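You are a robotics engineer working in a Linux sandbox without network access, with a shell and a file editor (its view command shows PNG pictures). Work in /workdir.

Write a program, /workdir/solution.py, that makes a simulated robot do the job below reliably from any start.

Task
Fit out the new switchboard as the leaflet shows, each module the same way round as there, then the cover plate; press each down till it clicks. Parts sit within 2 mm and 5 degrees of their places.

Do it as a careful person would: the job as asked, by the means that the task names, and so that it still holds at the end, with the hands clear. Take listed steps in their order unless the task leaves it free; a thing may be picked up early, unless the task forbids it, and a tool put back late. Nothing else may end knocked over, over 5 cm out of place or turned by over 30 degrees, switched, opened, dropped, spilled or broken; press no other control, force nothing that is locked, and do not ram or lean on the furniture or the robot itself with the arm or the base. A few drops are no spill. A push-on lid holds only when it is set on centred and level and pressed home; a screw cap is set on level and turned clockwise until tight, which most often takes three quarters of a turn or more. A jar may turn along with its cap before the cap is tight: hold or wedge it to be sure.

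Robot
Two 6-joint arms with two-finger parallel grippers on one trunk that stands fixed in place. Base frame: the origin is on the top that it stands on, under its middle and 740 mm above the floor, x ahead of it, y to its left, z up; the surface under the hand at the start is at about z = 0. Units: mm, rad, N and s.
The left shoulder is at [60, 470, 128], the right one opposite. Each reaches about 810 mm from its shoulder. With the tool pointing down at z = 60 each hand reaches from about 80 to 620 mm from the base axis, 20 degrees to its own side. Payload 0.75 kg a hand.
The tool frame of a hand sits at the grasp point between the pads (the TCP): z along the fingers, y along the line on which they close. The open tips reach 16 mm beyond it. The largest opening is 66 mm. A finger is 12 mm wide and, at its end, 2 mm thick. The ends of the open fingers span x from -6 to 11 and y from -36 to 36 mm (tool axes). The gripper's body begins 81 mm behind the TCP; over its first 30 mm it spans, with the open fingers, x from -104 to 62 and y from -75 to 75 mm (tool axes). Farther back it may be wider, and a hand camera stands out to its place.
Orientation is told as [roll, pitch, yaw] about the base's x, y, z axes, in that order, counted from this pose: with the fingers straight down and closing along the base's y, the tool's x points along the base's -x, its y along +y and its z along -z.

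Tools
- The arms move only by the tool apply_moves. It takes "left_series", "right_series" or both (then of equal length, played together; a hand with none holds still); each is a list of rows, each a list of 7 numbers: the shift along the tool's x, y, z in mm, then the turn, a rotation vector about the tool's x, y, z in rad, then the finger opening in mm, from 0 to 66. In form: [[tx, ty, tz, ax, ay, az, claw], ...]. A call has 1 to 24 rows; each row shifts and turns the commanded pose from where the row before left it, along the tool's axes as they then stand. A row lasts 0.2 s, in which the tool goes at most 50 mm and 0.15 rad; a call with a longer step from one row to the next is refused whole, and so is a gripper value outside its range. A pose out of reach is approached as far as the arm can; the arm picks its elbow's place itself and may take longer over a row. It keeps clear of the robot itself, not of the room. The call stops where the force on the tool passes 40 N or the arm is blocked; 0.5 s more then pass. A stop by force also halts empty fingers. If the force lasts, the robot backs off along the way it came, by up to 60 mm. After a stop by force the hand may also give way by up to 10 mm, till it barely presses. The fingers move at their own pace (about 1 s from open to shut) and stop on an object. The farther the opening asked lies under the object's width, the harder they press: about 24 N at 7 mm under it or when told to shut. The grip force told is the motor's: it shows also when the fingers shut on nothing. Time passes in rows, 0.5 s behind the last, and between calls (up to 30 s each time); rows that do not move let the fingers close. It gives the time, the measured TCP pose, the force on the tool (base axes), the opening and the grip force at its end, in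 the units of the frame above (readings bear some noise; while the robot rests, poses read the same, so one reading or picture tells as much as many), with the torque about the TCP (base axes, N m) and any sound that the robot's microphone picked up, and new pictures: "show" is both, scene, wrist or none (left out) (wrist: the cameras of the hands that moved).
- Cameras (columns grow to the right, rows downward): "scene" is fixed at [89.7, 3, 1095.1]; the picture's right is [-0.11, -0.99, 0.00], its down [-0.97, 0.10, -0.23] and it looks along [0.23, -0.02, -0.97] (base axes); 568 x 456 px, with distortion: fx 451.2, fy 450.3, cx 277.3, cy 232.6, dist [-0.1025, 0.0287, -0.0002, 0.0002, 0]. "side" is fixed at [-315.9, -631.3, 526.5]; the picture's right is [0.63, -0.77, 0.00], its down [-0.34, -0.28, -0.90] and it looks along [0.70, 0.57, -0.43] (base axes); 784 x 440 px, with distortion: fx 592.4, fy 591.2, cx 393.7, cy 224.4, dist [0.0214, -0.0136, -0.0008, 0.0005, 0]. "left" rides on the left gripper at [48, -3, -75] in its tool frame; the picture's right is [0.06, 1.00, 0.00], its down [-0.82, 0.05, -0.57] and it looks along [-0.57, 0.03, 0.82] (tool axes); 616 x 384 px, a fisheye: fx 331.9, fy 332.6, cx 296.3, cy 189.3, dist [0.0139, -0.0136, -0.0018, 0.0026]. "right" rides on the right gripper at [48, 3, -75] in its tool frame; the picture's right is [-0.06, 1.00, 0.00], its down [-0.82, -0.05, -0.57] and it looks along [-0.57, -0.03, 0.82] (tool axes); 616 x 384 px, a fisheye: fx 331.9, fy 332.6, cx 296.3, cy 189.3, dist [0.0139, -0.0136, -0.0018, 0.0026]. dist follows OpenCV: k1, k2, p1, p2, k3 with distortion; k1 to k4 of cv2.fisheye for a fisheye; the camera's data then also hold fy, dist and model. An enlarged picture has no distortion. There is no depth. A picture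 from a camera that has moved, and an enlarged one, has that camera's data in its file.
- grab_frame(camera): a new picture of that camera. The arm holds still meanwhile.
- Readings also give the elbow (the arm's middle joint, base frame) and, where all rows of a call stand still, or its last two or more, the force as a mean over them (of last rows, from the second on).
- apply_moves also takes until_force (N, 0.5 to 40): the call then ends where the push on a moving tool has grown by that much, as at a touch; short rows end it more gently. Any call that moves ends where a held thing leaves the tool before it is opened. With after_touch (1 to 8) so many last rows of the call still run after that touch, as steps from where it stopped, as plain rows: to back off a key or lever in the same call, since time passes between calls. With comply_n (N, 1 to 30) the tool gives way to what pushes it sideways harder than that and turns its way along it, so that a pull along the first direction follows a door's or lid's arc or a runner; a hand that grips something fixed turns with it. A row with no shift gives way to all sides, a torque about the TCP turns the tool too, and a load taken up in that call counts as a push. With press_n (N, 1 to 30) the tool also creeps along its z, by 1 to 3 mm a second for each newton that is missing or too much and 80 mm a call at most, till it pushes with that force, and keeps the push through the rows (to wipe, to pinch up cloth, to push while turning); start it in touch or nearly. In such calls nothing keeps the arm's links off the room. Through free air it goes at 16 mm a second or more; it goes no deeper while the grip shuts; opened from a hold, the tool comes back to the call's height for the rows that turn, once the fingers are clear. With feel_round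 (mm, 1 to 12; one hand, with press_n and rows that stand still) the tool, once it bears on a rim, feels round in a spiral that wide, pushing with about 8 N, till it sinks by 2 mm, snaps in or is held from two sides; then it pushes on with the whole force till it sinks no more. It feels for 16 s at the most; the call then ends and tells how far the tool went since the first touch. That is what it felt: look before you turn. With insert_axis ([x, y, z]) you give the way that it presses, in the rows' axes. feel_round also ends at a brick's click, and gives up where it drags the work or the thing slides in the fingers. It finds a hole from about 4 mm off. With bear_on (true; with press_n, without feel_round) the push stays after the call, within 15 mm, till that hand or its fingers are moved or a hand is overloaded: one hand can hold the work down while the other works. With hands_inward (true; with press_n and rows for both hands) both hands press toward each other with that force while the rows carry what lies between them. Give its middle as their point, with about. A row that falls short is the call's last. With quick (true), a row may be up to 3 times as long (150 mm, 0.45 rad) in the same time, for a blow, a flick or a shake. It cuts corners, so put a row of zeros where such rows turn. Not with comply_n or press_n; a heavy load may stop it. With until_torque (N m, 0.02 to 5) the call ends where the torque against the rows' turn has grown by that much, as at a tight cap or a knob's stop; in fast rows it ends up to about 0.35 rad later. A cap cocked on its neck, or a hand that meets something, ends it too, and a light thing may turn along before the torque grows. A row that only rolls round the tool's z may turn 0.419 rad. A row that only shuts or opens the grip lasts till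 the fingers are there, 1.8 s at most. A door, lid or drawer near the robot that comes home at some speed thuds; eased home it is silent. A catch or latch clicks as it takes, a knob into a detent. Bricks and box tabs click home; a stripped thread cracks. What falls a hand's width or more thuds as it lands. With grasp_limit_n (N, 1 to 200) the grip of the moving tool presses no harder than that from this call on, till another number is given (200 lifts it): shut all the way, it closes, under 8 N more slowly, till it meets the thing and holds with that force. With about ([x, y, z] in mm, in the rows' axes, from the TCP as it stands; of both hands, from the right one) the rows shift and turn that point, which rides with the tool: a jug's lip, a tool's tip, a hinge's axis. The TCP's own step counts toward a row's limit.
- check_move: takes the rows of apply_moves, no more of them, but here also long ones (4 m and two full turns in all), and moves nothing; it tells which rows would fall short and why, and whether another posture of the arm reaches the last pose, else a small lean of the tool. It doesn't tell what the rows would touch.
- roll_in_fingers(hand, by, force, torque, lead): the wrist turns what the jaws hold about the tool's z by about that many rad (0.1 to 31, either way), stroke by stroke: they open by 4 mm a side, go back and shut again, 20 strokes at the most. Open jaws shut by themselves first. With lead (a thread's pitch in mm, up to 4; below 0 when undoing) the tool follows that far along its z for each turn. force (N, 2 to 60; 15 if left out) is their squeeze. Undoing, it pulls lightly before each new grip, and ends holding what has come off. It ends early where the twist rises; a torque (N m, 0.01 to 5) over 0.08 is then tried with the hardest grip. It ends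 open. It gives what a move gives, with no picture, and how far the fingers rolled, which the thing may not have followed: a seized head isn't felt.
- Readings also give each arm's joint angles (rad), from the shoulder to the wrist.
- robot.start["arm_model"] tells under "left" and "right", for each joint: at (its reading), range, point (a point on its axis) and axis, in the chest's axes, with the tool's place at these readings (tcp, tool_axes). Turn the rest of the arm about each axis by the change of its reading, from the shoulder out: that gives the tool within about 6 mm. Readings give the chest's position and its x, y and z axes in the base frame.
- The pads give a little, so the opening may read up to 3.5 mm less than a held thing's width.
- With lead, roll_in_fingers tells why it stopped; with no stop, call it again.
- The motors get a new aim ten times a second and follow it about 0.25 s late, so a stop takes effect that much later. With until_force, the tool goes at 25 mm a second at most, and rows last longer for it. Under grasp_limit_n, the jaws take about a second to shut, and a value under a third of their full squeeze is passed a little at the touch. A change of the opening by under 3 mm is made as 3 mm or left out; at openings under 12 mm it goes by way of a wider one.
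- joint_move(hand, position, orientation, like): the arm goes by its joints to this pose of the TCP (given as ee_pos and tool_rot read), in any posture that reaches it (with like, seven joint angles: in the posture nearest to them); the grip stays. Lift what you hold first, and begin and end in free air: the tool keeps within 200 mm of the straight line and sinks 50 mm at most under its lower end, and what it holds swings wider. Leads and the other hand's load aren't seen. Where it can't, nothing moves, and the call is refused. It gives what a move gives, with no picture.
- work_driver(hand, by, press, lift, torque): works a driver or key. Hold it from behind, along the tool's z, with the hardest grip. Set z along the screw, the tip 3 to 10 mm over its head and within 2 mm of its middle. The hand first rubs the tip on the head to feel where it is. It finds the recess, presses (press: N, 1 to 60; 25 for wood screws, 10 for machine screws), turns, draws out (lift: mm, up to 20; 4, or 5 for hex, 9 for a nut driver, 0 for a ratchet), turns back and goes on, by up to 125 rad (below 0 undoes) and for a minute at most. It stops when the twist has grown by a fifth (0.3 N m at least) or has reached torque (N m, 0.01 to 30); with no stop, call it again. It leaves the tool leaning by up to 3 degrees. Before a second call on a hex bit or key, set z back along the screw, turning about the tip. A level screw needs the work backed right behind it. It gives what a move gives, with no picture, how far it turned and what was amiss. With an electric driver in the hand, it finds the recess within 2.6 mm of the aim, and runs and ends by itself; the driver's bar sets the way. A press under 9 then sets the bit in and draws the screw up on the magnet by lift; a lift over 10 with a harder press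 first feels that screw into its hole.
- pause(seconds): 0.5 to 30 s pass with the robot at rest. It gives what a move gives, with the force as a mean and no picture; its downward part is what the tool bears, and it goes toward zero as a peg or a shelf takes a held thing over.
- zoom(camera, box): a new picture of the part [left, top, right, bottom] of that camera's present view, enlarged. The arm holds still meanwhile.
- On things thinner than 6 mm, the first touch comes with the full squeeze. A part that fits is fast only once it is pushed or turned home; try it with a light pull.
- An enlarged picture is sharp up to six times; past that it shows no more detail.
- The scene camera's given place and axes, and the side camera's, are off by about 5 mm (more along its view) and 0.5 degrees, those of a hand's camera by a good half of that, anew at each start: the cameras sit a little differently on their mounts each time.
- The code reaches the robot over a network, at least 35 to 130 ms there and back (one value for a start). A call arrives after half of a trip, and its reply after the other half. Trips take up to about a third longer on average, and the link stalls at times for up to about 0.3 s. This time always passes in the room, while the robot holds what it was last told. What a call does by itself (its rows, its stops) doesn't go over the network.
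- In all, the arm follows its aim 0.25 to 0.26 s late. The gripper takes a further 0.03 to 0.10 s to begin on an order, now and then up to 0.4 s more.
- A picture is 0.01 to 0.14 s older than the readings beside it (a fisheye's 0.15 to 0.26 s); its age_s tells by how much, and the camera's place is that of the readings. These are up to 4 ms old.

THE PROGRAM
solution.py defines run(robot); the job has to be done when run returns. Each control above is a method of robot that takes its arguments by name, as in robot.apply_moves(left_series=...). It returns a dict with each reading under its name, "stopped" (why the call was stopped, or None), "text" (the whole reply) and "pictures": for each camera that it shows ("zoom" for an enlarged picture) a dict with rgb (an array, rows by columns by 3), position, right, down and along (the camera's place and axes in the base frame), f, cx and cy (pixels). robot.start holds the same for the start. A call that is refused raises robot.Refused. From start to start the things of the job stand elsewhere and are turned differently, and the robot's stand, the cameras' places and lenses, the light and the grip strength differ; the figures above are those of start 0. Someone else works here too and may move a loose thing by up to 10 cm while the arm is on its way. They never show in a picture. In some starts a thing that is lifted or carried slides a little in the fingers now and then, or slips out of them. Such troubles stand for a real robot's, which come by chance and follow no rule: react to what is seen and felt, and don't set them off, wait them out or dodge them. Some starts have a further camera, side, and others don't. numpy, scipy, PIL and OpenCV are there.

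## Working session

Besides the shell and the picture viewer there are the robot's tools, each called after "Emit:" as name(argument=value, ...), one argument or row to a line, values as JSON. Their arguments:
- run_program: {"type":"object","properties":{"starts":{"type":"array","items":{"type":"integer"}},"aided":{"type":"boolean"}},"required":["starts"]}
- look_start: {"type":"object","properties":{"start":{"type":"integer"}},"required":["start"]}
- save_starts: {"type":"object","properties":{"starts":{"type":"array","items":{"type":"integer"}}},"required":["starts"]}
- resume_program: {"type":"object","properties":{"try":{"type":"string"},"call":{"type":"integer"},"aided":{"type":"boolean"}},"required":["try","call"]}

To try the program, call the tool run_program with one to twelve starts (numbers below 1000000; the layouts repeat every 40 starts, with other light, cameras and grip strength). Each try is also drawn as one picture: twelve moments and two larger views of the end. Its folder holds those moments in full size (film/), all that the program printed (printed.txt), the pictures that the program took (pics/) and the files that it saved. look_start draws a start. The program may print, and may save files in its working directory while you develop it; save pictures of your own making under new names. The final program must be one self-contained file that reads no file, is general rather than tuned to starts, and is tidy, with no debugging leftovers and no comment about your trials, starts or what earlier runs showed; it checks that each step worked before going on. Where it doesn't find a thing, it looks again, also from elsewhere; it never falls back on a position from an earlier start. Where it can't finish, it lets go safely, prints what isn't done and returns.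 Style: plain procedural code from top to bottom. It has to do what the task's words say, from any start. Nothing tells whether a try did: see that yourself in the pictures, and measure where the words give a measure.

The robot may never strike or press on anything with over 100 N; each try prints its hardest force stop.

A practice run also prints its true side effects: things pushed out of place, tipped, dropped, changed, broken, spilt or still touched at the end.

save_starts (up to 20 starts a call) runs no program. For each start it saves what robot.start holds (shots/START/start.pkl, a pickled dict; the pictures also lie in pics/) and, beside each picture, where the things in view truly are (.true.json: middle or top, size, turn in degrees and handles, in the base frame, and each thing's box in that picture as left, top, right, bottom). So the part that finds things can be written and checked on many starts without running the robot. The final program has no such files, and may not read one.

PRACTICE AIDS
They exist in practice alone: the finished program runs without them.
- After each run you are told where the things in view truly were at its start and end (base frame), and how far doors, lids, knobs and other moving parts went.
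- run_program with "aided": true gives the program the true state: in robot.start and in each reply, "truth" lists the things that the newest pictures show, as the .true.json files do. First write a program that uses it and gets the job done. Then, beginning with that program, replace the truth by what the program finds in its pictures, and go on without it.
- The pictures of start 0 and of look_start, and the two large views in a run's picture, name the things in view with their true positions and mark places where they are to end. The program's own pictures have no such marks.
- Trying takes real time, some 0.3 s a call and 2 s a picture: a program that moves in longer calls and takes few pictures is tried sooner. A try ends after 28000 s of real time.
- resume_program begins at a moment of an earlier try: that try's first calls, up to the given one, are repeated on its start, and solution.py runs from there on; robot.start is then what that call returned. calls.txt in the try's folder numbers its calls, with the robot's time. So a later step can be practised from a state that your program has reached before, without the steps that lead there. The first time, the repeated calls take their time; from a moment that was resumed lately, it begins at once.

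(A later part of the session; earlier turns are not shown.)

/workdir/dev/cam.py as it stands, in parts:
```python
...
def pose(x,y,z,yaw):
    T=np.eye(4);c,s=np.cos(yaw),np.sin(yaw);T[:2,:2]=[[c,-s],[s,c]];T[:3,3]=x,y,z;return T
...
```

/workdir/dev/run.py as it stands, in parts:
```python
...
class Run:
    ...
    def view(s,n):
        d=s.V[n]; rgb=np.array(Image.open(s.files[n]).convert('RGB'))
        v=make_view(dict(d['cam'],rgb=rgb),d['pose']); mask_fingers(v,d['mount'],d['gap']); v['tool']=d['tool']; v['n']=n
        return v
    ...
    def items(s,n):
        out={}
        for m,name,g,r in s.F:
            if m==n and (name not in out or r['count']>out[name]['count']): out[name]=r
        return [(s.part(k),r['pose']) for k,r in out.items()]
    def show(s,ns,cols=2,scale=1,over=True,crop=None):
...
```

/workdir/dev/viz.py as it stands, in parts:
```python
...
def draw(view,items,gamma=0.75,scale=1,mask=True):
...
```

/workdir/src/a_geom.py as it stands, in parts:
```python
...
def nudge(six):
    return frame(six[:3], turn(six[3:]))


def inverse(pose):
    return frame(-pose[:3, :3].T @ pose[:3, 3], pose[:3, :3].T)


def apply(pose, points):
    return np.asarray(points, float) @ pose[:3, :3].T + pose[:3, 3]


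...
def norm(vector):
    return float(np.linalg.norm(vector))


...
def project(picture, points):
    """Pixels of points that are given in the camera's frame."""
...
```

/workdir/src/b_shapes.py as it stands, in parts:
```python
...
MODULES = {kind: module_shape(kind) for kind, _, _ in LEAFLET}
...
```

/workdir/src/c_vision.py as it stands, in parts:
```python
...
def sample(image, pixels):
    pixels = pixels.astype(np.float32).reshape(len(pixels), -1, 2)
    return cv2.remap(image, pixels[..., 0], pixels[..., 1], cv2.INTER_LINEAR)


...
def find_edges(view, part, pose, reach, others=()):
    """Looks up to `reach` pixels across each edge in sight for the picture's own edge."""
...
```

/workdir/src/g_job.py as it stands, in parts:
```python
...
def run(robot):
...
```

```bash
cd /workdir && cat > /tmp/t.py <<'EOF'
exec(open('/workdir/dev/run.py').read())
R=Run('015_start5')
R.show([471,499,502,505],cols=2,scale=2,crop=(150,0,450,190))
EOF
python3 /tmp/t.py;  grep -v "  fit" runs/015_start9/trace.txt | awk '/STEP 3/{f=1} f' | cut -c1-170 | head -24
```

```text
#344 fit_module STEP 3 left True
#344    find in 23 fan 0.87/m0.00/c1.00/166 [424.8 166.8  21.5  -1.5   0.7  90.1] | 0.85/m1.00/c0.79/189 [339.5 165.1  19.9   1.   -0.9 -90. ]
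#344    find in 26 fan 0.59/m0.07/c0.20/117 [ 422.1  399.2   22.5   -2.2   -0.4 -178.5] | 0.48/m0.86/c0.00/104 [428.6 385.3  21.5  -1.   -0.9 -96.6]
#348    find in 348 fan 0.99/m1.00/c1.00/90 [337.5 164.8  21.3  -0.3   0.5 -89.7] | 0.37/m0.50/c0.93/32 [335.5 168.6  20.5  -0.    0.2  99.4]
#348 confirm_module left [337.5 164.8  21.3  -0.3   0.5 -89.7] F=0.3
#359 grasp left fan True gap 39.9 lean -15 held [ -0.5  -0.    5.2   0.1 -14.6   0. ]
#362 observe False held None at None
#362 line_up left False F=-0.2
#362 insert_module left False F=-0.2
#365    find in 365 fan 0.23/m0.25/c0.33/45 [407.6 174.2  19.7  -0.5  -0.  169.7] | 0.18/m0.25/c0.25/30 [402.  176.6  21.4  -0.9  -0.2 159.8]
#365 confirm_module left None F=-0.2
#365    find in 23 fan 0.87/m0.00/c1.00/167 [424.8 166.8  21.5  -1.6   0.7  90.1] | 0.85/m1.00/c0.78/189 [339.6 165.1  19.9   1.   -0.9 -90. ]
#365    find in 26 fan 0.58/m0.00/c0.20/115 [ 422.1  399.2   22.4   -2.1   -0.4 -178.5] | 0.66/m0.39/c0.00/102 [425.7 219.2  22.    2.6   1.4 179.7]
#369    find in 369 fan 0.75/m0.00/c0.00/105 [423.8 166.8  21.5   0.1   0.4  90.9] | 0.58/m0.42/c0.00/80 [429.4 167.4  20.5  -0.1  -0.2  91. ]
#373    find in 373 fan 0.63/m0.40/c0.33/129 [429.5 166.4  20.3   0.8  -0.9  90.7] | 0.86/m0.00/c0.00/173 [422.7 166.3  21.    0.5  -0.7  90.6]
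#377    find in 377 fan 0.89/m0.00/c0.75/154 [424.5 166.5  21.1  -0.6  -1.   91.3] | 0.50/m0.00/c1.00/98 [418.2 166.6  20.2  -0.6  -0.5  90.8]
#377 confirm_module left None F=-0.9
#384    find in 381 fan 0.98/m0.00/c1.00/174 [424.5 166.7  22.1  -1.   -0.6  90.8] | 0.48/m0.00/c0.48/99 [404.2 166.5  22.   -0.    0.6 -89.5]
#384    find in 384 fan 0.96/m0.00/c1.00/182 [426.4 166.2  20.6  -1.7   2.   88.7] | 0.79/m0.00/c0.30/148 [435.8 165.8  18.4   3.    1.7  89.2]
#387    find in 387 fan 0.76/m0.00/c0.00/104 [423.7 166.3  21.8   0.2   0.4  91. ] | 0.31/m0.00/c0.27/44 [ 422.5  186.6   20.9   -0.8   -0.3 -178.5]
#391    find in 391 fan 0.62/m0.40/c0.47/127 [429.8 166.7  20.3   0.8  -1.1  90.7] | 0.85/m0.00/c0.00/171 [422.8 166.5  20.9   0.6  -0.9  90.6]
#395    find in 395 fan 0.75/m0.00/c1.00/129 [428.2 166.8  20.6   0.7  -1.7  91.5] | 0.89/m0.00/c0.75/154 [424.3 166.4  21.5  -0.5  -1.3  91.4]
#395 confirm_module left None F=-2.1
#402    find in 399 fan 0.98/m0.00/c1.00/162 [424.4 166.9  21.8  -0.7  -0.5  90.9] | 0.63/m0.00/c0.00/113 [432.3 166.8  22.2   1.5  -1.   91.1]
```

View /workdir/v/a.png

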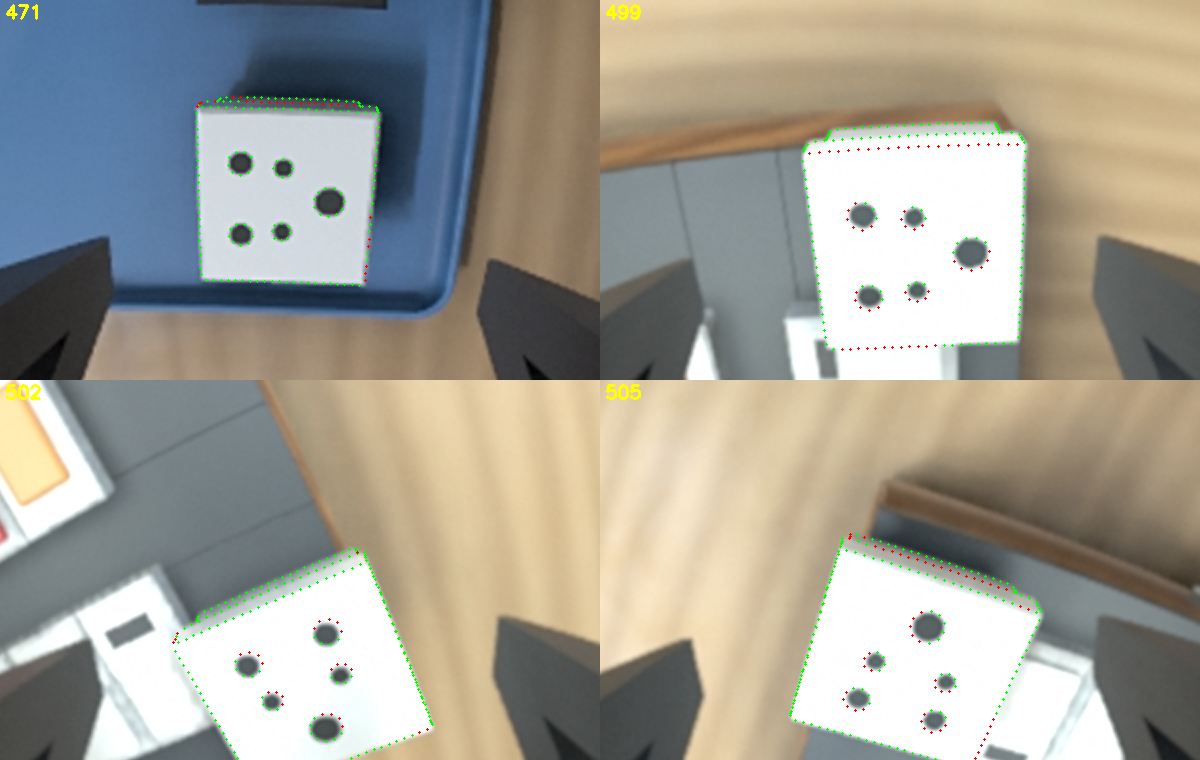

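```bash
cd /workdir && sed -n 349,363p runs/015_start9/replies.txt | sed 's/q=\[[^]]*\]//' | cut -c1-260; cat > /tmp/t.py <<'EOF'
exec(open('/workdir/dev/run.py').read())
R=Run('015_start9')
R.show([357,362,365,381],cols=2,over=False)
EOF
python3 /tmp/t.py
```

```text
#349 t=339.5 w=0.1+2.9 apply_moves left rows=5 claw=60 p=[345.5, 166.9, 64.2] rot=[0.023, -0.257, -1.55] F=[1.7, -0.6, 4.5] gap=60.1 grip=0.0 
#350 t=340.6 w=0.0+1.8 pause 
#351 t=None w=0.0+1.8 grab_frame left
#352 t=342.2 w=0.0+2.3 apply_moves left rows=4 claw=60 p=[344.7, 167.2, 45.6] rot=[0.023, -0.257, -1.55] F=[0.0, -0.3, 4.6] gap=60.1 grip=0.0 
#353 t=343.3 w=0.0+1.7 pause 
#354 t=None w=0.0+1.5 grab_frame left
#355 t=344.3 w=0.0+1.6 apply_moves left rows=1 claw=60 p=[343.4, 167.6, 43.4] rot=[0.023, -0.257, -1.548] F=[1.6, -1.1, 3.9] gap=60.1 grip=0.1 
#356 t=345.4 w=0.0+1.5 pause 
#357 t=None w=0.0+1.6 grab_frame left
#358 t=347.2 w=0.0+4.2 apply_moves left rows=1 claw=0 p=[342.6, 167.5, 42.5] rot=[0.023, -0.257, -1.548] F=[-0.2, 0.7, 5.9] gap=43.0 grip=24.0 
#359 t=348.7 w=0.0+4.1 apply_moves left rows=4 claw=0 p=[341.3, 170.1, 122.5] rot=[0.017, -0.244, -1.534] F=[1.2, -1.1, -4.7] gap=39.9 grip=0.1 
#360 t=349.9 w=0.0+2.9 apply_moves left rows=7 claw=0 p=[339.6, 164.6, 127.2] rot=[0.026, -0.252, -1.538] F=[-0.4, -0.3, 0.5] gap=0.0 grip=17.7  | stopped in row 1 (left hand): the held thing left the tool; the commanded pose is now the measured one
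#361 t=351.0 w=0.0+1.7 pause 
#362 t=None w=0.0+2.4 grab_frame left
#363 t=352.4 w=0.0+2.5 apply_moves left rows=1 claw=60 p=[344.2, 177.8, 117.2] rot=[0.025, -0.244, -1.546] F=[8.4, -6.8, 0.1] gap=60.1 grip=0.1 
```

View /workdir/v/a.png

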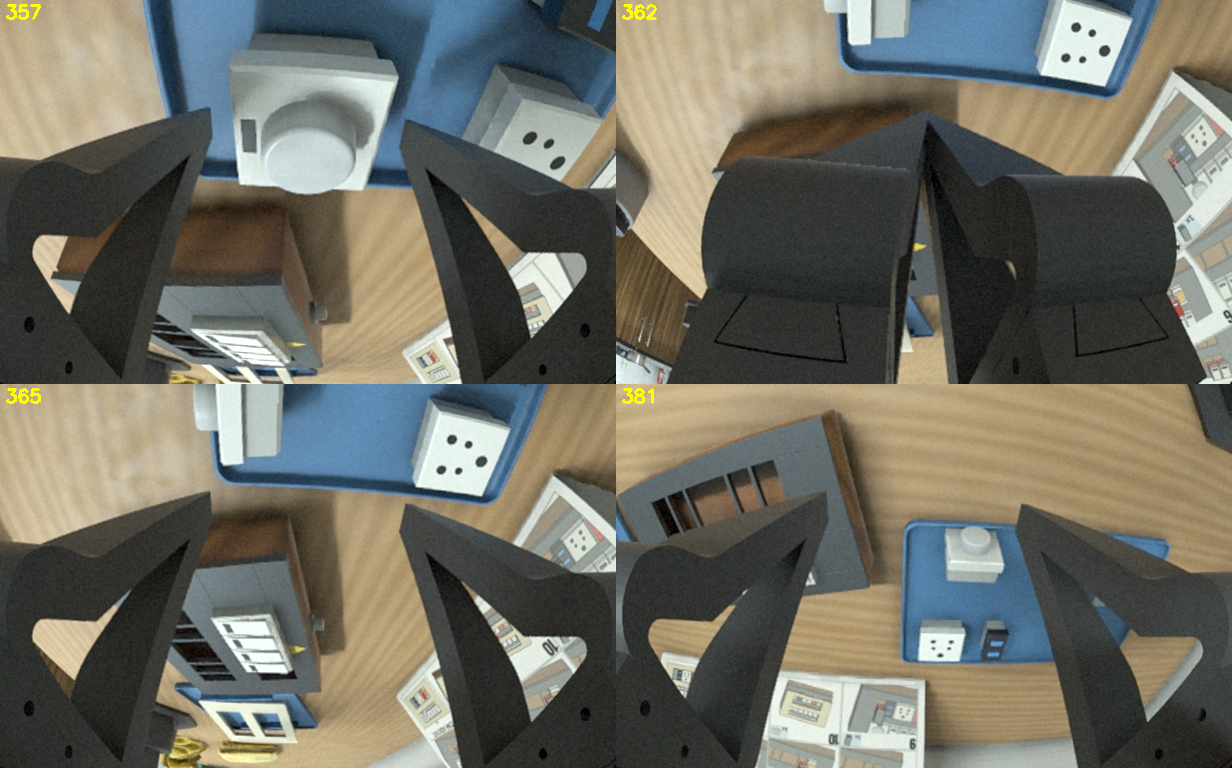

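```bash
cd /workdir; awk '/STEP 9/{f=1} f' runs/015_start13/trace.txt | grep -v "  fit box" | cut -c1-150 | head -64
```

```text
#439 fit_module STEP 9 left True
#444    find in 444 cover 0.54/m0.54/c0.45/277 [ 430.  -393.7   22.2    5.1    0.1  105.6] | 0.53/m0.53/c0.30/277 [ 440.1 -390.5   20.8    4.2   -1.  
#447    find in 447 cover 0.88/m0.88/c1.00/253 [ 443.1 -392.3   18.9    9.8    0.8  105.3] | 0.88/m0.88/c1.00/253 [ 443.1 -392.3   18.9    9.8    0.8 
#450    fit cover 0.99/m0.84/220 [ 443.8 -392.2   18.7    9.8    0.7  105.1]
#453    fit cover 0.96/m0.78/207 [ 443.8 -391.8   19.     9.9    0.8  105.1]
#455 grasp right cover True gap 19.9 lean -7 held [ -0.6  -0.    4.9  -0.2  -7.6 179.8]
#457    fit cover 0.88/m0.57/150 [ 441.7 -392.4  101.1   10.8    0.3  105.3]
#457    fit cover 0.88/m0.57/150 [ 441.7 -392.5  101.1   10.8    0.3  105.3]
#457    fit cover 0.88/m0.57/150 [ 441.7 -392.4  101.1   10.8    0.3  105.3]
#463    fit cover 0.80/m0.52/136 [247.5 -40.5  98.2  -0.9  -0.4 -68. ]
#463    fit cover 0.80/m0.52/136 [247.5 -40.4  98.2  -0.9  -0.4 -68. ]
#463    fit cover 0.80/m0.52/137 [247.5 -40.5  98.2  -0.9  -0.4 -68. ]
#463 observe True held [ -0.2  -0.    4.9  -0.3  -7.9 179.9] at [ 2.9 -5.1 50.8 -0.9 -0.2  0.2]
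#466    fit cover 0.81/m0.52/138 [251.7 -35.3  78.7   0.1   0.1 -68.1]
#466    fit cover 0.81/m0.52/138 [251.7 -35.3  78.7   0.1   0.1 -68.1]
#466    fit cover 0.81/m0.52/138 [251.7 -35.3  78.7   0.1   0.1 -68.1]
#466 observe True held [ -0.3  -0.    4.9  -0.3  -7.8 179.9] at [-0.8  0.7 30.6  0.3 -0.   0.2]
#469    fit cover 0.95/m0.62/162 [253.  -36.6  60.7   0.1  -0.  -68.5]
#469    fit cover 0.95/m0.62/162 [253.  -36.6  60.7   0.1  -0.  -68.5]
#469    fit cover 0.95/m0.62/162 [253.  -36.6  60.7   0.1  -0.  -68.5]
#469 observe True held [ -0.4  -0.    4.9  -0.3  -7.8 179.9] at [ 0.7  1.3 12.9 -0.  -0.  -0.1]
#472    fit cover 0.97/m0.62/164 [252.2 -36.6  59.4   0.    0.1 -68.6]
#472    fit cover 0.97/m0.63/165 [252.2 -36.6  59.4   0.    0.1 -68.6]
#472    fit cover 0.97/m0.62/164 [252.2 -36.6  59.4   0.    0.1 -68.6]
#472    find in 472 box10 0.09/m0.01/c1.00/17 [248.1   1.5  46.3   0.1  -1.  -61.1] | 0.07/m0.01/c0.50/5 [ 312.2 -126.8   48.3    0.3   -0.5  -68.2]
#472 observe True held [ -0.3  -0.    4.9  -0.3  -7.8 179.9] at [ 0.4  0.8 11.6 -0.   0.2 -0.1]
#475    fit cover 0.97/m0.63/165 [251.1 -36.9  59.3  -0.   -0.2 -68.6]
#475    fit cover 0.97/m0.63/165 [251.1 -36.9  59.3  -0.   -0.2 -68.6]
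#475    fit cover 0.97/m0.63/165 [251.1 -36.9  59.3  -0.   -0.2 -68.6]
#475    find in 475 box10 0.03/m0.00/c0.50/1 [ 312.6 -130.8   48.     0.    -0.1  -64.7] | 0.14/m0.00/c0.14/19 [225.1  -5.2  48.8   0.4  -1.5 -70.6]
#475 observe True held [ -0.2  -0.1   4.9  -0.3  -7.8 179.9] at [ 0.4 -0.4 11.4 -0.3 -0.1 -0.1]
#475 line_up right True F=-0.7
#478    fit cover 1.00/m0.65/172 [251.5 -36.3  55.8   0.1  -1.7 -68.7]
#478    fit cover 0.99/m0.65/172 [251.5 -36.3  55.8   0.1  -1.7 -68.6]
#478    fit cover 1.00/m0.65/172 [251.5 -36.3  55.8   0.1  -1.7 -68.7]
#478 observe True held [  -0.4   -0.     4.9   -0.6   -9.6 -180. ] at [-0.  -0.   8.  -0.2 -1.5 -0.3]
#482    fit cover 0.97/m0.63/166 [251.7 -36.2  58.    0.1  -0.9 -68.4]
#482    fit cover 0.97/m0.63/166 [251.7 -36.2  57.9   0.1  -0.9 -68.4]
#482    fit cover 0.98/m0.63/166 [251.7 -36.2  58.    0.1  -0.9 -68.4]
#482    find in 482 box10 0.08/m0.01/c1.00/14 [253.3   0.2  44.1   0.4  -0.1 -64.6] | 0.09/m0.01/c0.50/6 [ 312.3 -126.1   48.2    0.6   -0.7  -68. ]
#482 observe True held [  -0.6   -0.     4.9   -0.6  -10.1 -179.9] at [ 0.   0.2 10.1  0.  -0.9 -0. ]
#482 line_up right True F=-3.2
#485    fit cover 1.00/m0.65/172 [251.5 -36.3  56.2   0.2  -1.6 -68.3]
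#485    fit cover 1.00/m0.65/172 [251.5 -36.3  56.1   0.2  -1.6 -68.3]
#485    fit cover 1.00/m0.65/172 [251.5 -36.3  56.2   0.2  -1.6 -68.3]
#485    find in 485 box10 0.13/m0.02/c0.65/27 [234.5 -13.8  48.5   2.1   0.4 -74.7] | 0.16/m0.02/c0.12/25 [227.3 -19.   48.    0.2  -0.3 -65.2]
#485 observe True held [  -0.7   -0.     4.9   -0.7  -11.5 -179.9] at [ 0.1 -0.1  8.2  0.2 -1.6  0.1]
#489    fit cover 0.95/m0.62/163 [252.1 -36.4  62.2   0.1  -0.3 -68.3]
#489    fit cover 0.95/m0.62/163 [252.1 -36.4  62.2   0.1  -0.3 -68.3]
#489    fit cover 0.95/m0.62/163 [252.1 -36.4  62.2   0.1  -0.3 -68.3]
#489 observe True held [  -0.8   -0.     4.8   -0.7  -11.5 -179.8] at [ 0.4  0.5 14.3  0.1 -0.3  0.2]
#489 line_up right True F=-2.8
#492    fit cover 1.00/m0.66/174 [252.  -36.7  57.2   0.2  -0.2 -68.4]
#492    fit cover 1.00/m0.66/174 [252.  -36.6  57.2   0.2  -0.2 -68.4]
#492    fit cover 1.00/m0.66/174 [252.  -36.7  57.2   0.2  -0.2 -68.4]
#492    find in 492 box10 0.18/m0.01/c1.00/19 [248.   11.5  47.7   0.4  -0.5 -67.2] | 0.17/m0.01/c1.00/29 [224.5 -18.   49.6  -0.8   0.5 -60.8]
#492 observe True held [  -0.4   -0.     4.9   -0.8  -11.9 -179.8] at [ 0.7  0.3  9.1  0.1 -0.   0. ]
#496    fit cover 0.92/m0.61/159 [250.6 -37.6  61.5   0.1  -0.2 -68.8]
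#496    fit cover 0.92/m0.61/159 [250.6 -37.6  61.4   0.1  -0.2 -68.8]
#496    fit cover 0.91/m0.60/158 [250.6 -37.6  61.5   0.1  -0.2 -68.8]
#496 observe True held [  -0.4   -0.     4.9   -0.8  -11.9 -179.8] at [ 0.9 -1.4 13.4 -0.  -0.1 -0.4]
#499    fit cover 0.94/m0.62/164 [251.3 -35.7  64.4   0.4   0.1 -68.2]
#499    fit cover 0.94/m0.62/164 [251.3 -35.7  64.4   0.4   0.1 -68.2]
#499    fit cover 0.94/m0.62/164 [251.3 -35.7  64.4   0.4   0.1 -68.2]
```

```bash
cd /workdir && awk '/STEP 0/{f=1} f' runs/015_start39/trace.txt | cut -c1-150 | tail -32; grep "|" runs/015_start39/replies.txt | sed 's/q=\[[^]]*\]//' | cut -c1-300 | tail
```

```text
#68 grasp left white False gap 59.9 lean 15 held None
#72    find in 72 white 0.82/m1.00/c1.00/120 [215.1 436.3  22.5  -0.4  -0.  -91.3] | 0.34/m0.31/c1.00/54 [222.7 389.4  28.2  -1.7   0.  179.4]
#72 confirm_module left [215.1 436.3  22.5  -0.4  -0.  -91.3] F=1.5
#75    fit white 0.86/m1.00/108 [215.3 436.4  22.4  -0.6   0.  -91.4]
#76 grasp left white False gap 59.9 lean 15 held None
#80    find in 80 white 0.82/m1.00/c1.00/119 [215.  436.2  22.6  -0.3  -0.2 -91.5] | 0.36/m0.37/c1.00/56 [223.1 387.9  24.9  -1.7   0.1 178.6]
#80 confirm_module left [215.  436.2  22.6  -0.3  -0.2 -91.5] F=1.7
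#83    fit white 0.83/m1.00/105 [215.3 436.4  22.3  -0.7   0.1 -91.4]
#84 grasp left white False gap 59.9 lean 15 held None
#88    find in 88 white 0.85/m1.00/c1.00/107 [215.1 436.4  21.9   0.6  -0.4 -91.1] | 0.28/m0.39/c1.00/44 [223.  388.   25.1  -0.8   0.3 179.2]
#88 confirm_module left [215.1 436.4  21.9   0.6  -0.4 -91.1] F=1.7
#91    fit white 0.91/m1.00/132 [215.3 436.5  22.2  -0.4   0.4 -91.3]
#94    fit white 0.89/m0.93/128 [215.2 436.6  22.3  -0.6   0.4 -91.3]
#95 grasp left white False gap 59.9 lean 15 held None
#99    find in 99 white 0.83/m1.00/c1.00/105 [215.  436.2  22.    0.   -0.4 -91.5] | 0.30/m0.39/c0.95/47 [223.4 386.8  23.5   0.4  -0.1 179.4]
#99 confirm_module left [215.  436.2  22.    0.   -0.4 -91.5] F=0.0
#102    fit white 0.88/m1.00/111 [215.3 436.6  22.4  -0.5   0.1 -91.4]
#105    fit white 0.89/m1.00/112 [215.2 436.5  22.5  -1.    0.1 -91.5]
#106 grasp left white False gap 59.9 lean 15 held None
#110    find in 110 white 0.83/m1.00/c1.00/120 [215.1 436.3  22.    0.1  -0.2 -91.1] | 0.30/m0.47/c0.93/48 [223.8 385.8  19.4  -1.6   0.4 179.2]
#110 confirm_module left [215.1 436.3  22.    0.1  -0.2 -91.1] F=1.6
#113    fit white 0.91/m1.00/114 [215.3 436.7  22.3  -0.2   0.3 -91.3]
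#114 grasp left white False gap 59.9 lean 15 held None
#118    find in 118 white 0.83/m1.00/c1.00/104 [214.6 436.2  22.7  -1.1  -1.  -91.4] | 0.37/m0.33/c1.00/58 [223.5 386.4  21.   -2.5  -0.  178.5]
#118 confirm_module left [214.6 436.2  22.7  -1.1  -1.  -91.4] F=1.7
#121    fit white 0.95/m1.00/140 [215.3 436.7  22.7  -1.2  -0.4 -91.3]
#122 grasp left white False gap 59.9 lean 15 held None
#126    find in 126 white 0.86/m1.00/c1.00/108 [215.1 435.9  22.2  -0.2  -0.8 -91. ] | 0.28/m0.00/c1.00/44 [223.7 387.1  21.7  -0.8  -0.4 178.4]
#126 confirm_module left [215.1 435.9  22.2  -0.2  -0.8 -91. ] F=2.6
#129    fit white 0.80/m1.00/100 [215.4 436.6  22.5  -0.9  -0.4 -91.4]
#130 grasp left white False gap 59.9 lean 15 held None
#130 fit_module STEP 1 left False
```

```bash
cd /workdir && sed -n 66,95p runs/015_start39/replies.txt | grep -v "pause\|grab" | cut -c1-230; python3 - <<'EOF'
import pickle
s=pickle.load(open('/workdir/shots/39/start.pkl','rb'))
print(s['arm_model']['left']['range'], s['arm_model']['right']['range'])
EOF
awk '/STEP 9/{f=1} f' runs/015_start13/trace.txt | grep -v "  fit\|observe\|find in .* box" | cut -c1-150 | sed -n 4,40p;  awk '/STEP 9/{f=1} f' runs/015_start22/trace.txt | grep -v "  fit" | cut -c1-150 | tail -12
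```

```text
#68 t=78.3 w=0.0+1.9 apply_moves left rows=1 claw=60 p=[214.1, 430.2, 64.1] rot=[-0.012, 0.241, -1.602] F=[0.3, 0.2, 3.5] gap=59.9 grip=0.0 q=[0.515, -0.431, 0.0, 2.594, -0.232, 1.115, -0.97]
#69 t=79.5 w=0.0+2.5 apply_moves left rows=3 claw=60 p=[214.5, 431.2, 122.7] rot=[-0.025, 0.244, -1.611] F=[1.2, 0.2, -4.7] gap=59.9 grip=0.0 q=[0.508, -0.539, 0.0, 2.449, -0.211, 1.37, -1.045]
#70 t=80.3 w=0.0+2.4 apply_moves left rows=1 claw=60 p=[214.1, 435.4, 124.2] rot=[-0.004, 0.241, -1.597] F=[3.7, -4.3, 2.4] gap=59.9 grip=0.1 q=[0.492, -0.564, 0.0, 2.459, -0.218, 1.367, -1.047]
#73 t=83.1 w=0.1+3.3 apply_moves left rows=5 claw=60 p=[212.5, 427.6, 67.1] rot=[-0.007, 0.246, -1.599] F=[0.5, -0.1, 4.0] gap=59.9 grip=0.0 q=[0.538, -0.438, 0.0, 2.588, -0.234, 1.131, -0.946]
#76 t=85.1 w=0.0+1.6 apply_moves left rows=1 claw=60 p=[212.3, 427.6, 66.8] rot=[-0.007, 0.246, -1.599] F=[0.3, 0.8, 4.0] gap=59.9 grip=0.1 q=[0.538, -0.438, 0.0, 2.59, -0.234, 1.129, -0.946]
#77 t=86.3 w=0.0+2.9 apply_moves left rows=3 claw=60 p=[213.2, 429.3, 122.0] rot=[-0.017, 0.257, -1.605] F=[0.1, -1.4, -4.4] gap=59.9 grip=0.0 q=[0.534, -0.538, 0.0, 2.452, -0.222, 1.374, -1.011]
#78 t=87.2 w=0.0+1.8 apply_moves left rows=1 claw=60 p=[214.4, 435.5, 124.3] rot=[-0.005, 0.245, -1.602] F=[5.3, -3.5, 2.6] gap=59.9 grip=0.0 q=[0.494, -0.56, 0.0, 2.457, -0.222, 1.367, -1.052]
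#81 t=90.0 w=0.1+3.1 apply_moves left rows=5 claw=60 p=[213.4, 426.4, 63.4] rot=[-0.016, 0.244, -1.597] F=[0.2, -0.8, 3.8] gap=59.9 grip=0.0 q=[0.534, -0.417, 0.0, 2.588, -0.23, 1.117, -0.946]
#84 t=92.0 w=0.0+1.5 apply_moves left rows=1 claw=60 p=[213.2, 426.5, 62.9] rot=[-0.017, 0.244, -1.599] F=[-0.7, 0.7, 3.5] gap=59.9 grip=0.0 q=[0.534, -0.415, 0.0, 2.588, -0.23, 1.115, -0.946]
#85 t=93.2 w=0.0+2.5 apply_moves left rows=3 claw=60 p=[212.8, 427.6, 121.3] rot=[-0.022, 0.255, -1.599] F=[1.1, 0.9, -5.1] gap=59.9 grip=0.0 q=[0.536, -0.531, 0.0, 2.449, -0.215, 1.374, -1.002]
#86 t=94.0 w=0.0+1.6 apply_moves left rows=1 claw=60 p=[214.4, 434.2, 123.5] rot=[-0.005, 0.239, -1.602] F=[3.9, -2.9, 2.7] gap=59.9 grip=0.1 q=[0.496, -0.56, 0.0, 2.457, -0.216, 1.363, -1.049]
#89 t=96.9 w=0.1+3.2 apply_moves left rows=5 claw=60 p=[215.9, 428.0, 61.5] rot=[0.002, 0.246, -1.595] F=[-0.3, 0.3, 3.9] gap=59.9 grip=0.0 q=[0.532, -0.417, 0.0, 2.595, -0.244, 1.096, -0.937]
#92 t=98.9 w=0.0+1.8 apply_moves left rows=4 claw=60 p=[215.3, 428.3, 60.2] rot=[0.002, 0.246, -1.595] F=[-0.2, -0.1, 4.2] gap=59.9 grip=0.0 q=[0.532, -0.417, 0.0, 2.601, -0.244, 1.091, -0.937]
#95 t=100.9 w=0.0+1.5 apply_moves left rows=1 claw=60 p=[215.1, 428.4, 59.9] rot=[0.002, 0.248, -1.595] F=[0.3, 0.0, 4.6] gap=59.9 grip=0.0 q=[0.532, -0.415, 0.0, 2.601, -0.244, 1.091, -0.937]
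[[-3.05433, 3.05433], [-1.81514, 1.22173], [0.0, 0.0], [0.03491, 3.10669], [-3.05433, 3.05433], [-1.8326, 2.19911], [-3.05433, 3.05433]] [[-3.05433, 3.05433], [-1.81514, 1.22173], [0.0, 0.0], [0.03491, 3.10669], [-3.05433, 3.05433], [-1.8326, 2.19911], [-3.05433, 3.05433]]
#455 grasp right cover True gap 19.9 lean -7 held [ -0.6  -0.    4.9  -0.2  -7.6 179.8]
#475 line_up right True F=-0.7
#482 line_up right True F=-3.2
#489 line_up right True F=-2.8
#499 line_up right True F=-1.7
#506 line_up right True F=-6.5
#519 line_up right True F=-0.4
#529 line_up right True F=-4.0
#529 lay_cover right False F=-4.0
#538 put_back right None F=-5.8
#542    find in 542 cover 0.53/m0.53/c0.00/203 [ 420.1 -396.2   10.5   -9.5   -1.3  106.4] | 0.49/m0.49/c0.00/187 [ 420.  -396.    10.3   -8.6   -2.3 
#545    find in 545 cover 0.89/m0.50/c1.00/132 [ 437.2 -390.8   18.7    8.5   -2.2  108. ] | 0.61/m0.35/c1.00/92 [ 432.  -389.3   21.4    8.     0.6  
#548    find in 548 cover 0.93/m0.83/c1.00/219 [ 443.4 -392.3   19.2   12.8   -0.2  105.2] | 0.80/m0.70/c1.00/185 [ 442.1 -387.5   19.3   12.7   -0.6 
#559 grasp right cover True gap 19.9 lean -7 held [ -0.4   0.    4.9   0.1  -7.3 179.8]
#588 line_up right True F=-1.9
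#601 line_up right True F=-1.0
#611 line_up right True F=-7.3
#624 line_up right True F=-3.3
#634 line_up right True F=-3.5
#644 line_up right True F=0.7
#654 line_up right True F=-5.8
#654 lay_cover right False F=-5.8
#662 put_back right None F=-6.6
#666    find in 666 cover 0.48/m0.48/c1.00/217 [ 444.  -348.4   22.7    6.3   -1.3  118.5] | 0.50/m0.50/c0.91/226 [ 452.  -351.1   20.1    3.3   -3.2 
#669    find in 669 cover 1.00/m1.00/c1.00/289 [ 460.2 -350.2   14.4    7.4   -1.4  118.6] | 0.66/m0.66/c0.96/179 [ 447.2 -351.3   20.1    3.6   -0.8 
#672    find in 672 cover 0.98/m0.89/c1.00/234 [ 460.9 -352.6   14.3    7.3   -1.   118.6] | 0.98/m0.89/c1.00/234 [ 460.9 -352.6   14.3    7.3   -1.  
#689 grasp right cover True gap 19.9 lean -7 held [   0.4   -0.     3.9   -0.2   -7.6 -179.9]
#708 line_up right True F=3.1
#718 line_up right True F=-2.3
#728 line_up right True F=-3.6
#741 line_up right True F=-1.7
#754 line_up right True F=0.4
#764 line_up right True F=-2.4
#771 line_up right True F=-2.8
#771 lay_cover right False F=-2.8
#779 put_back right None F=-5.1
#783    find in 783 cover 0.61/m0.61/c1.00/274 [ 454.1 -352.2   16.2    5.2   -2.1  119.5] | 0.51/m0.51/c0.97/231 [ 452.2 -350.6   20.     3.5   -3.3 
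#499    find in 499 cover 1.00/m1.00/c1.00/329 [ 310.4 -411.2   19.1    0.2   -0.1   17.2] | 0.85/m0.85/c1.00/271 [ 305.6 -412.7   19.1    0.1    0.1 
#513 grasp right cover True gap 20.0 lean 0 held [-0.9  0.   3.2  0.1  0.1 -0.4]
#520 observe True held [-0.9  0.   3.   0.2  0.2 -0.2] at [ 0.1 -0.9 50.9  0.3 -0.2  0.2]
#523 observe True held [-0.7  0.   2.9  0.2  0.3 -0.2] at [-0.8 -1.2 31.6  0.3  0.   0.1]
#526 observe True held [-0.9  0.1  3.   0.2  0.2 -0.2] at [-0.1 -0.4 13.  -0.4  0.3  0. ]
#526 line_up right True F=2.5
#529 observe True held [-0.8  0.1  3.   0.  -0.1 -0.1] at [-1.   0.5  7.3 -0.2  0.2 -0. ]
#531 lay_cover right True F=-0.4
#535 cover_height right 2.7967218634737527 F=-4.5
#542 press right True F=-0.4
#546 cover_height right 1.293281240838208 F=-4.1
#546 fit_cover right True F=-4.1
```

```bash
cd /workdir && for s in 13 0; do awk '/STEP 9/{f=1} f' runs/015_start$s/trace.txt | grep "observe\|line_up\|cover_h\|press" | awk '/line_up/{getline; print} /cover_h|press/{print}' | cut -c1-150; done; cat > /tmp/t.py <<'EOF'
exec(open('/workdir/dev/run.py').read())
R=Run('015_start13')
R.show([478,492],cols=1,scale=2,crop=(0,0,616,260))
EOF
python3 /tmp/t.py; sed -n 476,479p runs/015_start13/replies.txt | cut -c1-170;  sed -n 490p runs/015_start13/replies.txt | cut -c1-170
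```

```text
#478 observe True held [  -0.4   -0.     4.9   -0.6   -9.6 -180. ] at [-0.  -0.   8.  -0.2 -1.5 -0.3]
#485 observe True held [  -0.7   -0.     4.9   -0.7  -11.5 -179.9] at [ 0.1 -0.1  8.2  0.2 -1.6  0.1]
#492 observe True held [  -0.4   -0.     4.9   -0.8  -11.9 -179.8] at [ 0.7  0.3  9.1  0.1 -0.   0. ]
#502 observe True held [  -0.8   -0.     4.8   -1.   -12.  -179.8] at [-1.4  1.9 10.8  0.2  0.6 -0. ]
#509 observe True held [  -0.7   -0.     4.8   -1.3  -12.3 -179.8] at [-2.4  0.9 10.2  0.1  0.1  0.3]
#522 observe True held [  -0.7   -0.     4.8   -1.4  -12.5 -179.8] at [-0.8  0.1 10.5  0.5  0.2  0.2]
#567 observe True held [ -0.2  -0.    6.2  -0.2  -7.6 180. ] at [ 1.3 -4.6 49.4 -0.5 -0.6  0.1]
#591 observe True held [ -0.   -0.    6.3  -0.3  -8.3 180. ] at [0.2 0.6 9.8 0.1 0.2 0.3]
#604 observe True held [ -0.4  -0.    6.2  -0.5  -9.8 180. ] at [ 0.3  0.4 10.2  0.3  0.1 -0.2]
#614 observe True held [ -0.5  -0.    6.2  -0.5  -9.8 180. ] at [-0.8  1.8 11.7  0.8  0.5  0. ]
#627 observe True held [  -0.4   -0.     6.2   -0.7  -10.1 -180. ] at [-2.   0.9 10.4  0.2  0.3  0.1]
#637 observe True held [  -0.3    0.     6.2   -1.1  -12.4 -179.9] at [-1.3  0.5  7.9 -0.1 -1.7  0.1]
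#647 observe True held [  -0.4   -0.     6.2   -1.1  -12.8 -179.7] at [-0.7 -0.1 10.3  0.2  0.3  0.1]
#696 observe True held [   1.4   -0.     4.6   -0.    -7.5 -179.8] at [ 1.7 -2.8 52.2 -0.3 -0.4  0.2]
#711 observe True held [   1.    -0.     4.6   -0.2  -10.  -179.8] at [-0.  -0.2  6.8 -0.1 -2.5 -0.2]
#721 observe True held [   0.9   -0.     4.5   -0.1  -11.2 -179.8] at [-0.5  0.9 10.6  0.3  0.3 -0.1]
#731 observe True held [  -0.6   -0.     7.3   -0.8  -11.4 -179.7] at [-1.6  2.  10.8  0.2  0.6 -0.1]
#744 observe True held [  -0.2   -0.1    7.4   -0.9  -12.4 -179.7] at [-0.4 -0.4  9.1  0.3 -0.8 -0. ]
#757 observe True held [  -0.2   -0.     7.7   -1.   -14.6 -179.5] at [-0.7  0.1  7.6  0.3 -2.   0.3]
#767 observe True held [  -0.2   -0.     7.9   -0.9  -17.1 -179.5] at [-0.4  0.1  8.2  0.3 -1.6 -0.1]
#804 observe True held [   0.3   -0.     2.6   -0.5   -7.6 -179.8] at [ 3.3 -2.5 51.4 -0.5 -0.3  0.1]
#813 observe True held [  -0.2    0.     2.7   -0.8   -9.1 -179.9] at [-0.6  0.6  8.1 -0.3 -1.4  0.2]
#823 observe True held [  -0.3   -0.     2.6   -0.8   -9.2 -179.8] at [ 0.7  0.8 10.5  0.5  0.3  0.1]
#842 observe True held [  -0.4    0.     2.6   -1.    -9.  -179.8] at [ 0.5  1.2 10.7  0.1  0.6 -0.4]
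#849 observe True held [  -0.3    0.     2.6   -1.3  -10.5 -179.8] at [-1.1  0.3  8.7  0.2 -1.1  0.6]
#862 observe True held [  -0.5    0.     2.6   -1.6  -11.4 -179.7] at [-0.6  0.2  9.4  0.3 -0.6  0.1]
#869 observe True held [  -0.4    0.     2.7   -1.7  -12.  -179.6] at [-0.2 -0.5  9.8  0.2 -0.1  0.1]
#879 line_up right True F=-2.4
#526 observe True held [-1.1  0.1  2.6  0.7  0.5  0.2] at [-1.6  0.4  7.7  0.5 -0.  -0.3]
#532 cover_height right 2.6363729250284997 F=-4.6
#540 press right True F=2.0
#544 cover_height right 0.9754645300889019 F=-2.9
#476 t=514.3 w=0.3+4.4 apply_moves right rows=4 claw=0 p=[246.3, -37.3, 75.4] rot=[0.012, -0.138, 1.943] F=[0.6, 1.0, 4.8] gap=19.9 grip=27.6 q=[1.117, 0.407, 0.0, 1.527,
#477 t=515.4 w=0.0+2.8 pause 
#478 t=None w=0.0+1.7 grab_frame right
#479 t=516.4 w=0.1+2.7 apply_moves right rows=1 claw=0 p=[246.1, -37.4, 74.9] rot=[0.014, -0.138, 1.944] F=[1.7, 5.3, 1.3] gap=19.9 grip=27.6 q=[1.117, 0.407, 0.0, 1.529,
#490 t=527.1 w=0.1+5.8 apply_moves right rows=6 claw=0 p=[247.1, -38.5, 76.8] rot=[0.005, -0.204, 1.949] F=[2.0, 2.7, 3.1] gap=19.9 grip=27.7 q=[1.094, 0.375, 0.0, 1.581,
```

View /workdir/v/a.png

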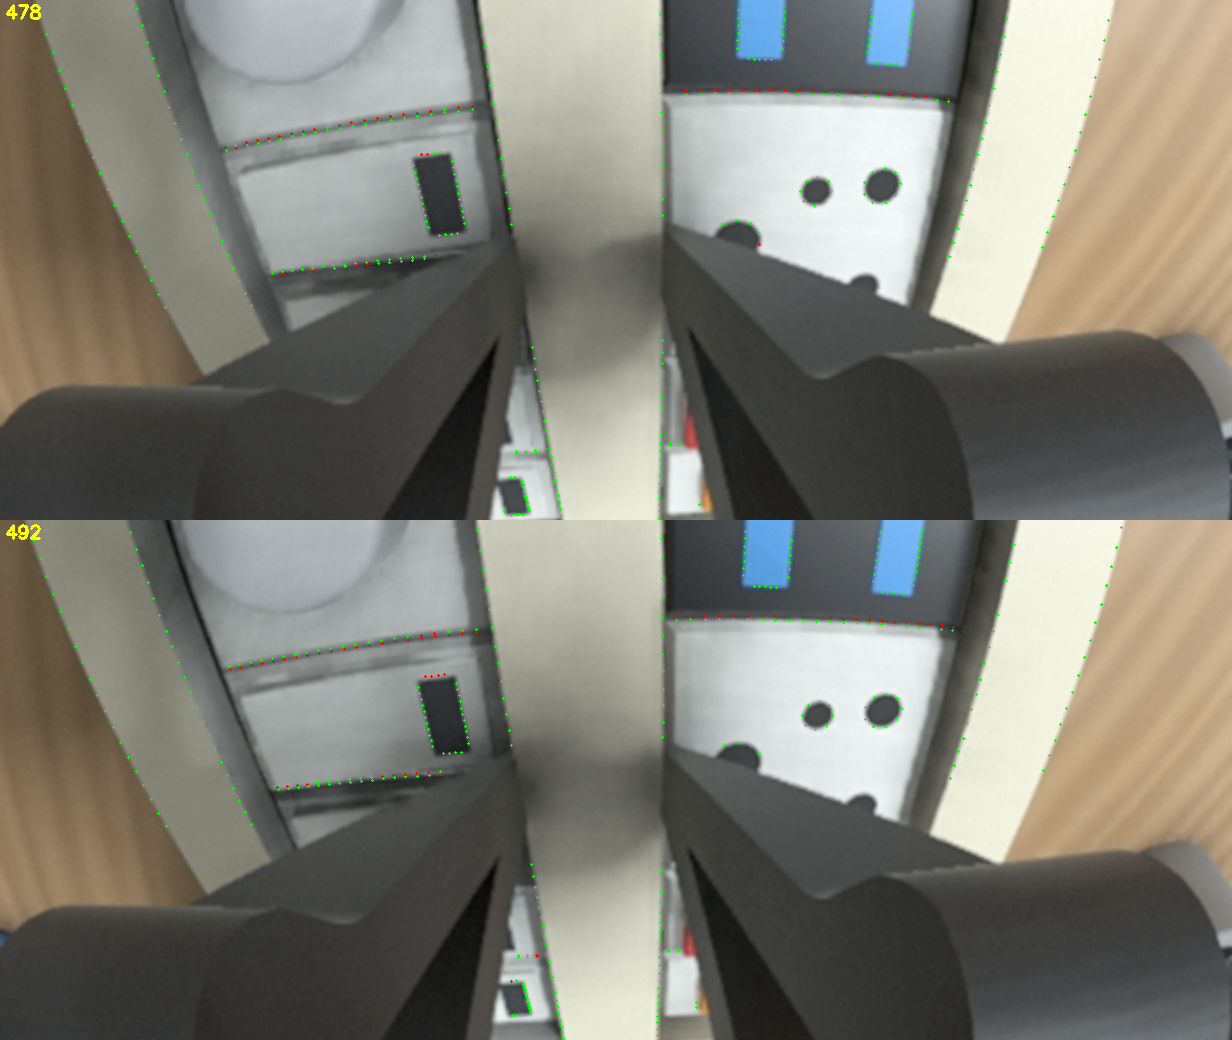

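```bash
cd /workdir && cat > /tmp/t.py <<'EOF'
exec(open('/workdir/dev/run.py').read())
ims=[]
for run,n in (('015_start13',463),('015_start13',478),('015_start22',529),('015_start22',546)):
    R=Run(run); v=R.view(n); it=R.items(n)
    if n==546: im=draw(v,it,scale=3,mask=True)[130*3:384*3,240*3:370*3]
    else: im=draw(v,it,scale=6,mask=True)[257*6:384*6,265*6:330*6]
    ims.append(im)
cv2.imwrite('v/a.png',np.hstack(ims))
EOF
python3 /tmp/t.py
```

```text
(no output)
```

View /workdir/v/a.png

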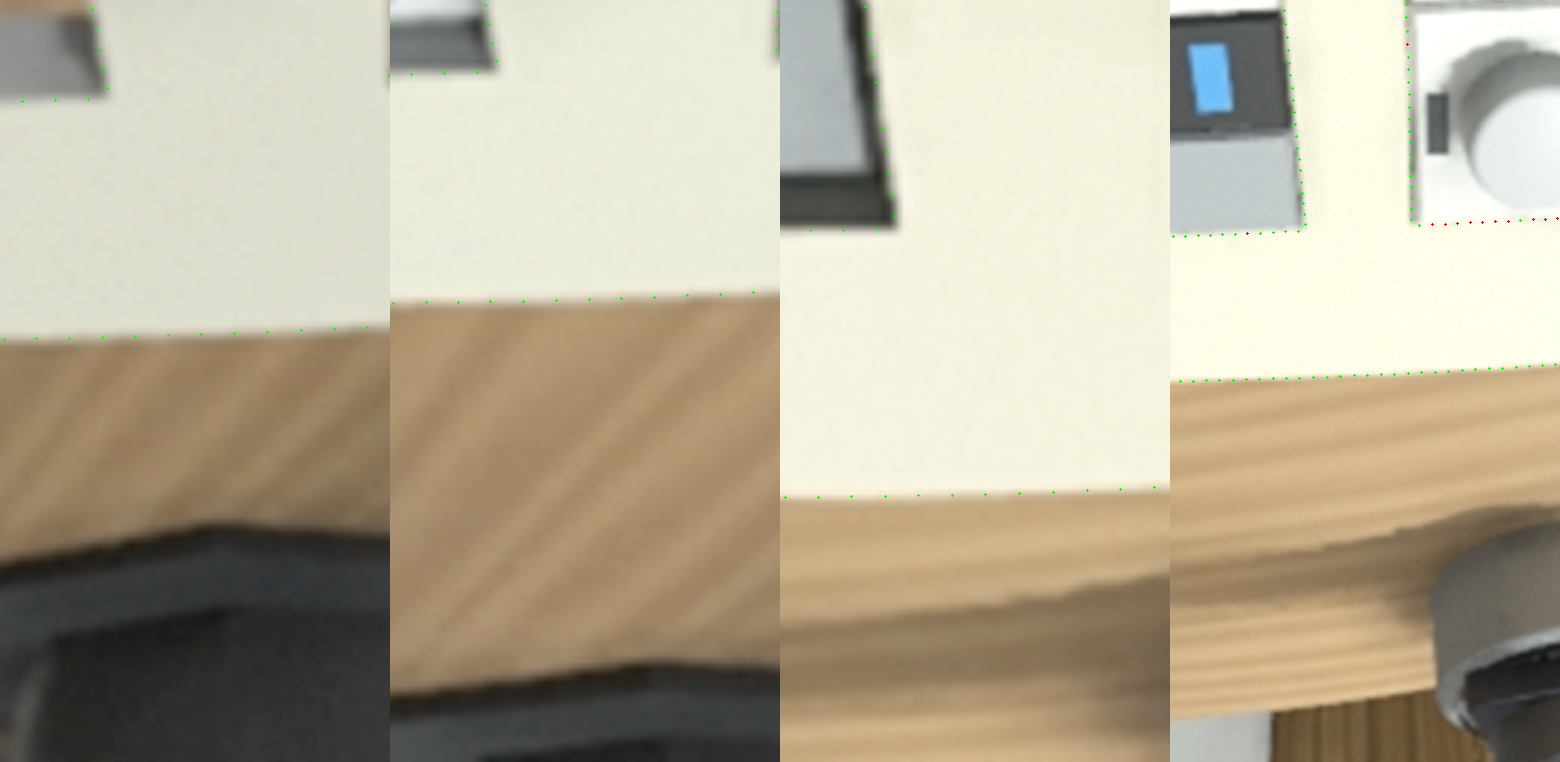

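```bash
cd /workdir && cat > /tmp/t.py <<'EOF'
exec(open('/workdir/dev/run.py').read())
def terms(view,part,pose,others=()):
    edges,targets,across,trust=find_edges(view,part,pose,2.5,others)
    a,b=(sample(view['pixels'],targets+k*across)[:,0] for k in (-2.5,2.5))
    s=np.sign((a-b).sum(1))*np.clip(np.abs((a-b).mean(1))/(np.abs(a-b).mean(1)+1e-3),0,1)   # + : dark side is along across
    bright=np.maximum(a,b); clip=np.clip((bright-240)/12,0,1).mean(1)
    contrast=np.abs((a-b).mean(1))/(bright.mean(1)+5)
    return edges,targets,across,trust,s*contrast,s*clip
def solve2(view,part,pose):
    e,t,a,tr,g0,g1=terms(view,part,pose)
    def res(x):
        px=project(view,apply(inverse(view['pose'])@pose@nudge(x[:6]),e[:,:3]))
        return np.r_[tr*(((t-px)*a).sum(1)-x[6]*g0-x[7]*g1),x[6:]*0.3,x[:3]*0.03,x[3:6]*3]
    r=least_squares(res,np.zeros(8),loss='cauchy',f_scale=0.4)
    return np.r_[r.x[6:],np.abs(g1).mean(),r.x[:3]]
for run in ('015_start0','015_start5','015_start9','015_start13','015_start22','015_start39'):
    R=Run(run); out={}
    for n,name,g,r in R.F:
        if name in('socket','white') and r['share']>0.75 and n in R.V and norm(r['pose'][:3,3]-R.V[n]['pose'][:3,3])<130:
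            out.setdefault((R.V[n]['name'],name),{}).setdefault(n,r)
    for k,d in out.items():
        X=np.array([solve2(R.view(n),MODULES[k[1]],r['pose']) for n,r in list(d.items())[:12]])
        print(run,k,len(X),np.median(X,0),X[:,:2].std(0))
EOF
python3 /tmp/t.py
```

```text
015_start0 ('left', 'white') 12 [ 0.09  0.    0.    0.02 -0.01 -0.06] [0.08 0.12]
015_start0 ('left', 'socket') 9 [ 0.2  -0.    0.09  0.04 -0.01 -0.11] [0.04 0.35]
015_start5 ('left', 'white') 12 [ 0.19  0.    0.    0.04 -0.03 -0.1 ] [0.07 0.03]
015_start5 ('left', 'socket') 6 [ 0.22  0.    0.    0.06 -0.01 -0.14] [0.06 0.  ]
015_start9 ('left', 'white') 12 [ 0.24  0.    0.    0.08 -0.02 -0.2 ] [0.06 0.03]
015_start13 ('left', 'white') 12 [ 0.37  0.    0.    0.13 -0.03 -0.3 ] [0.1 0. ]
015_start13 ('left', 'socket') 8 [ 0.47  0.    0.    0.12 -0.01 -0.37] [0.04 0.  ]
015_start22 ('left', 'white') 12 [ 0.4   0.    0.   -0.23 -0.02 -0.21] [0.06 0.  ]
015_start22 ('left', 'socket') 9 [ 0.27  0.    0.    0.07  0.01 -0.16] [0.04 0.18]
015_start39 ('left', 'white') 6 [ 0.35  0.03  0.7   0.09 -0.05 -0.71] [0.11 0.06]
```

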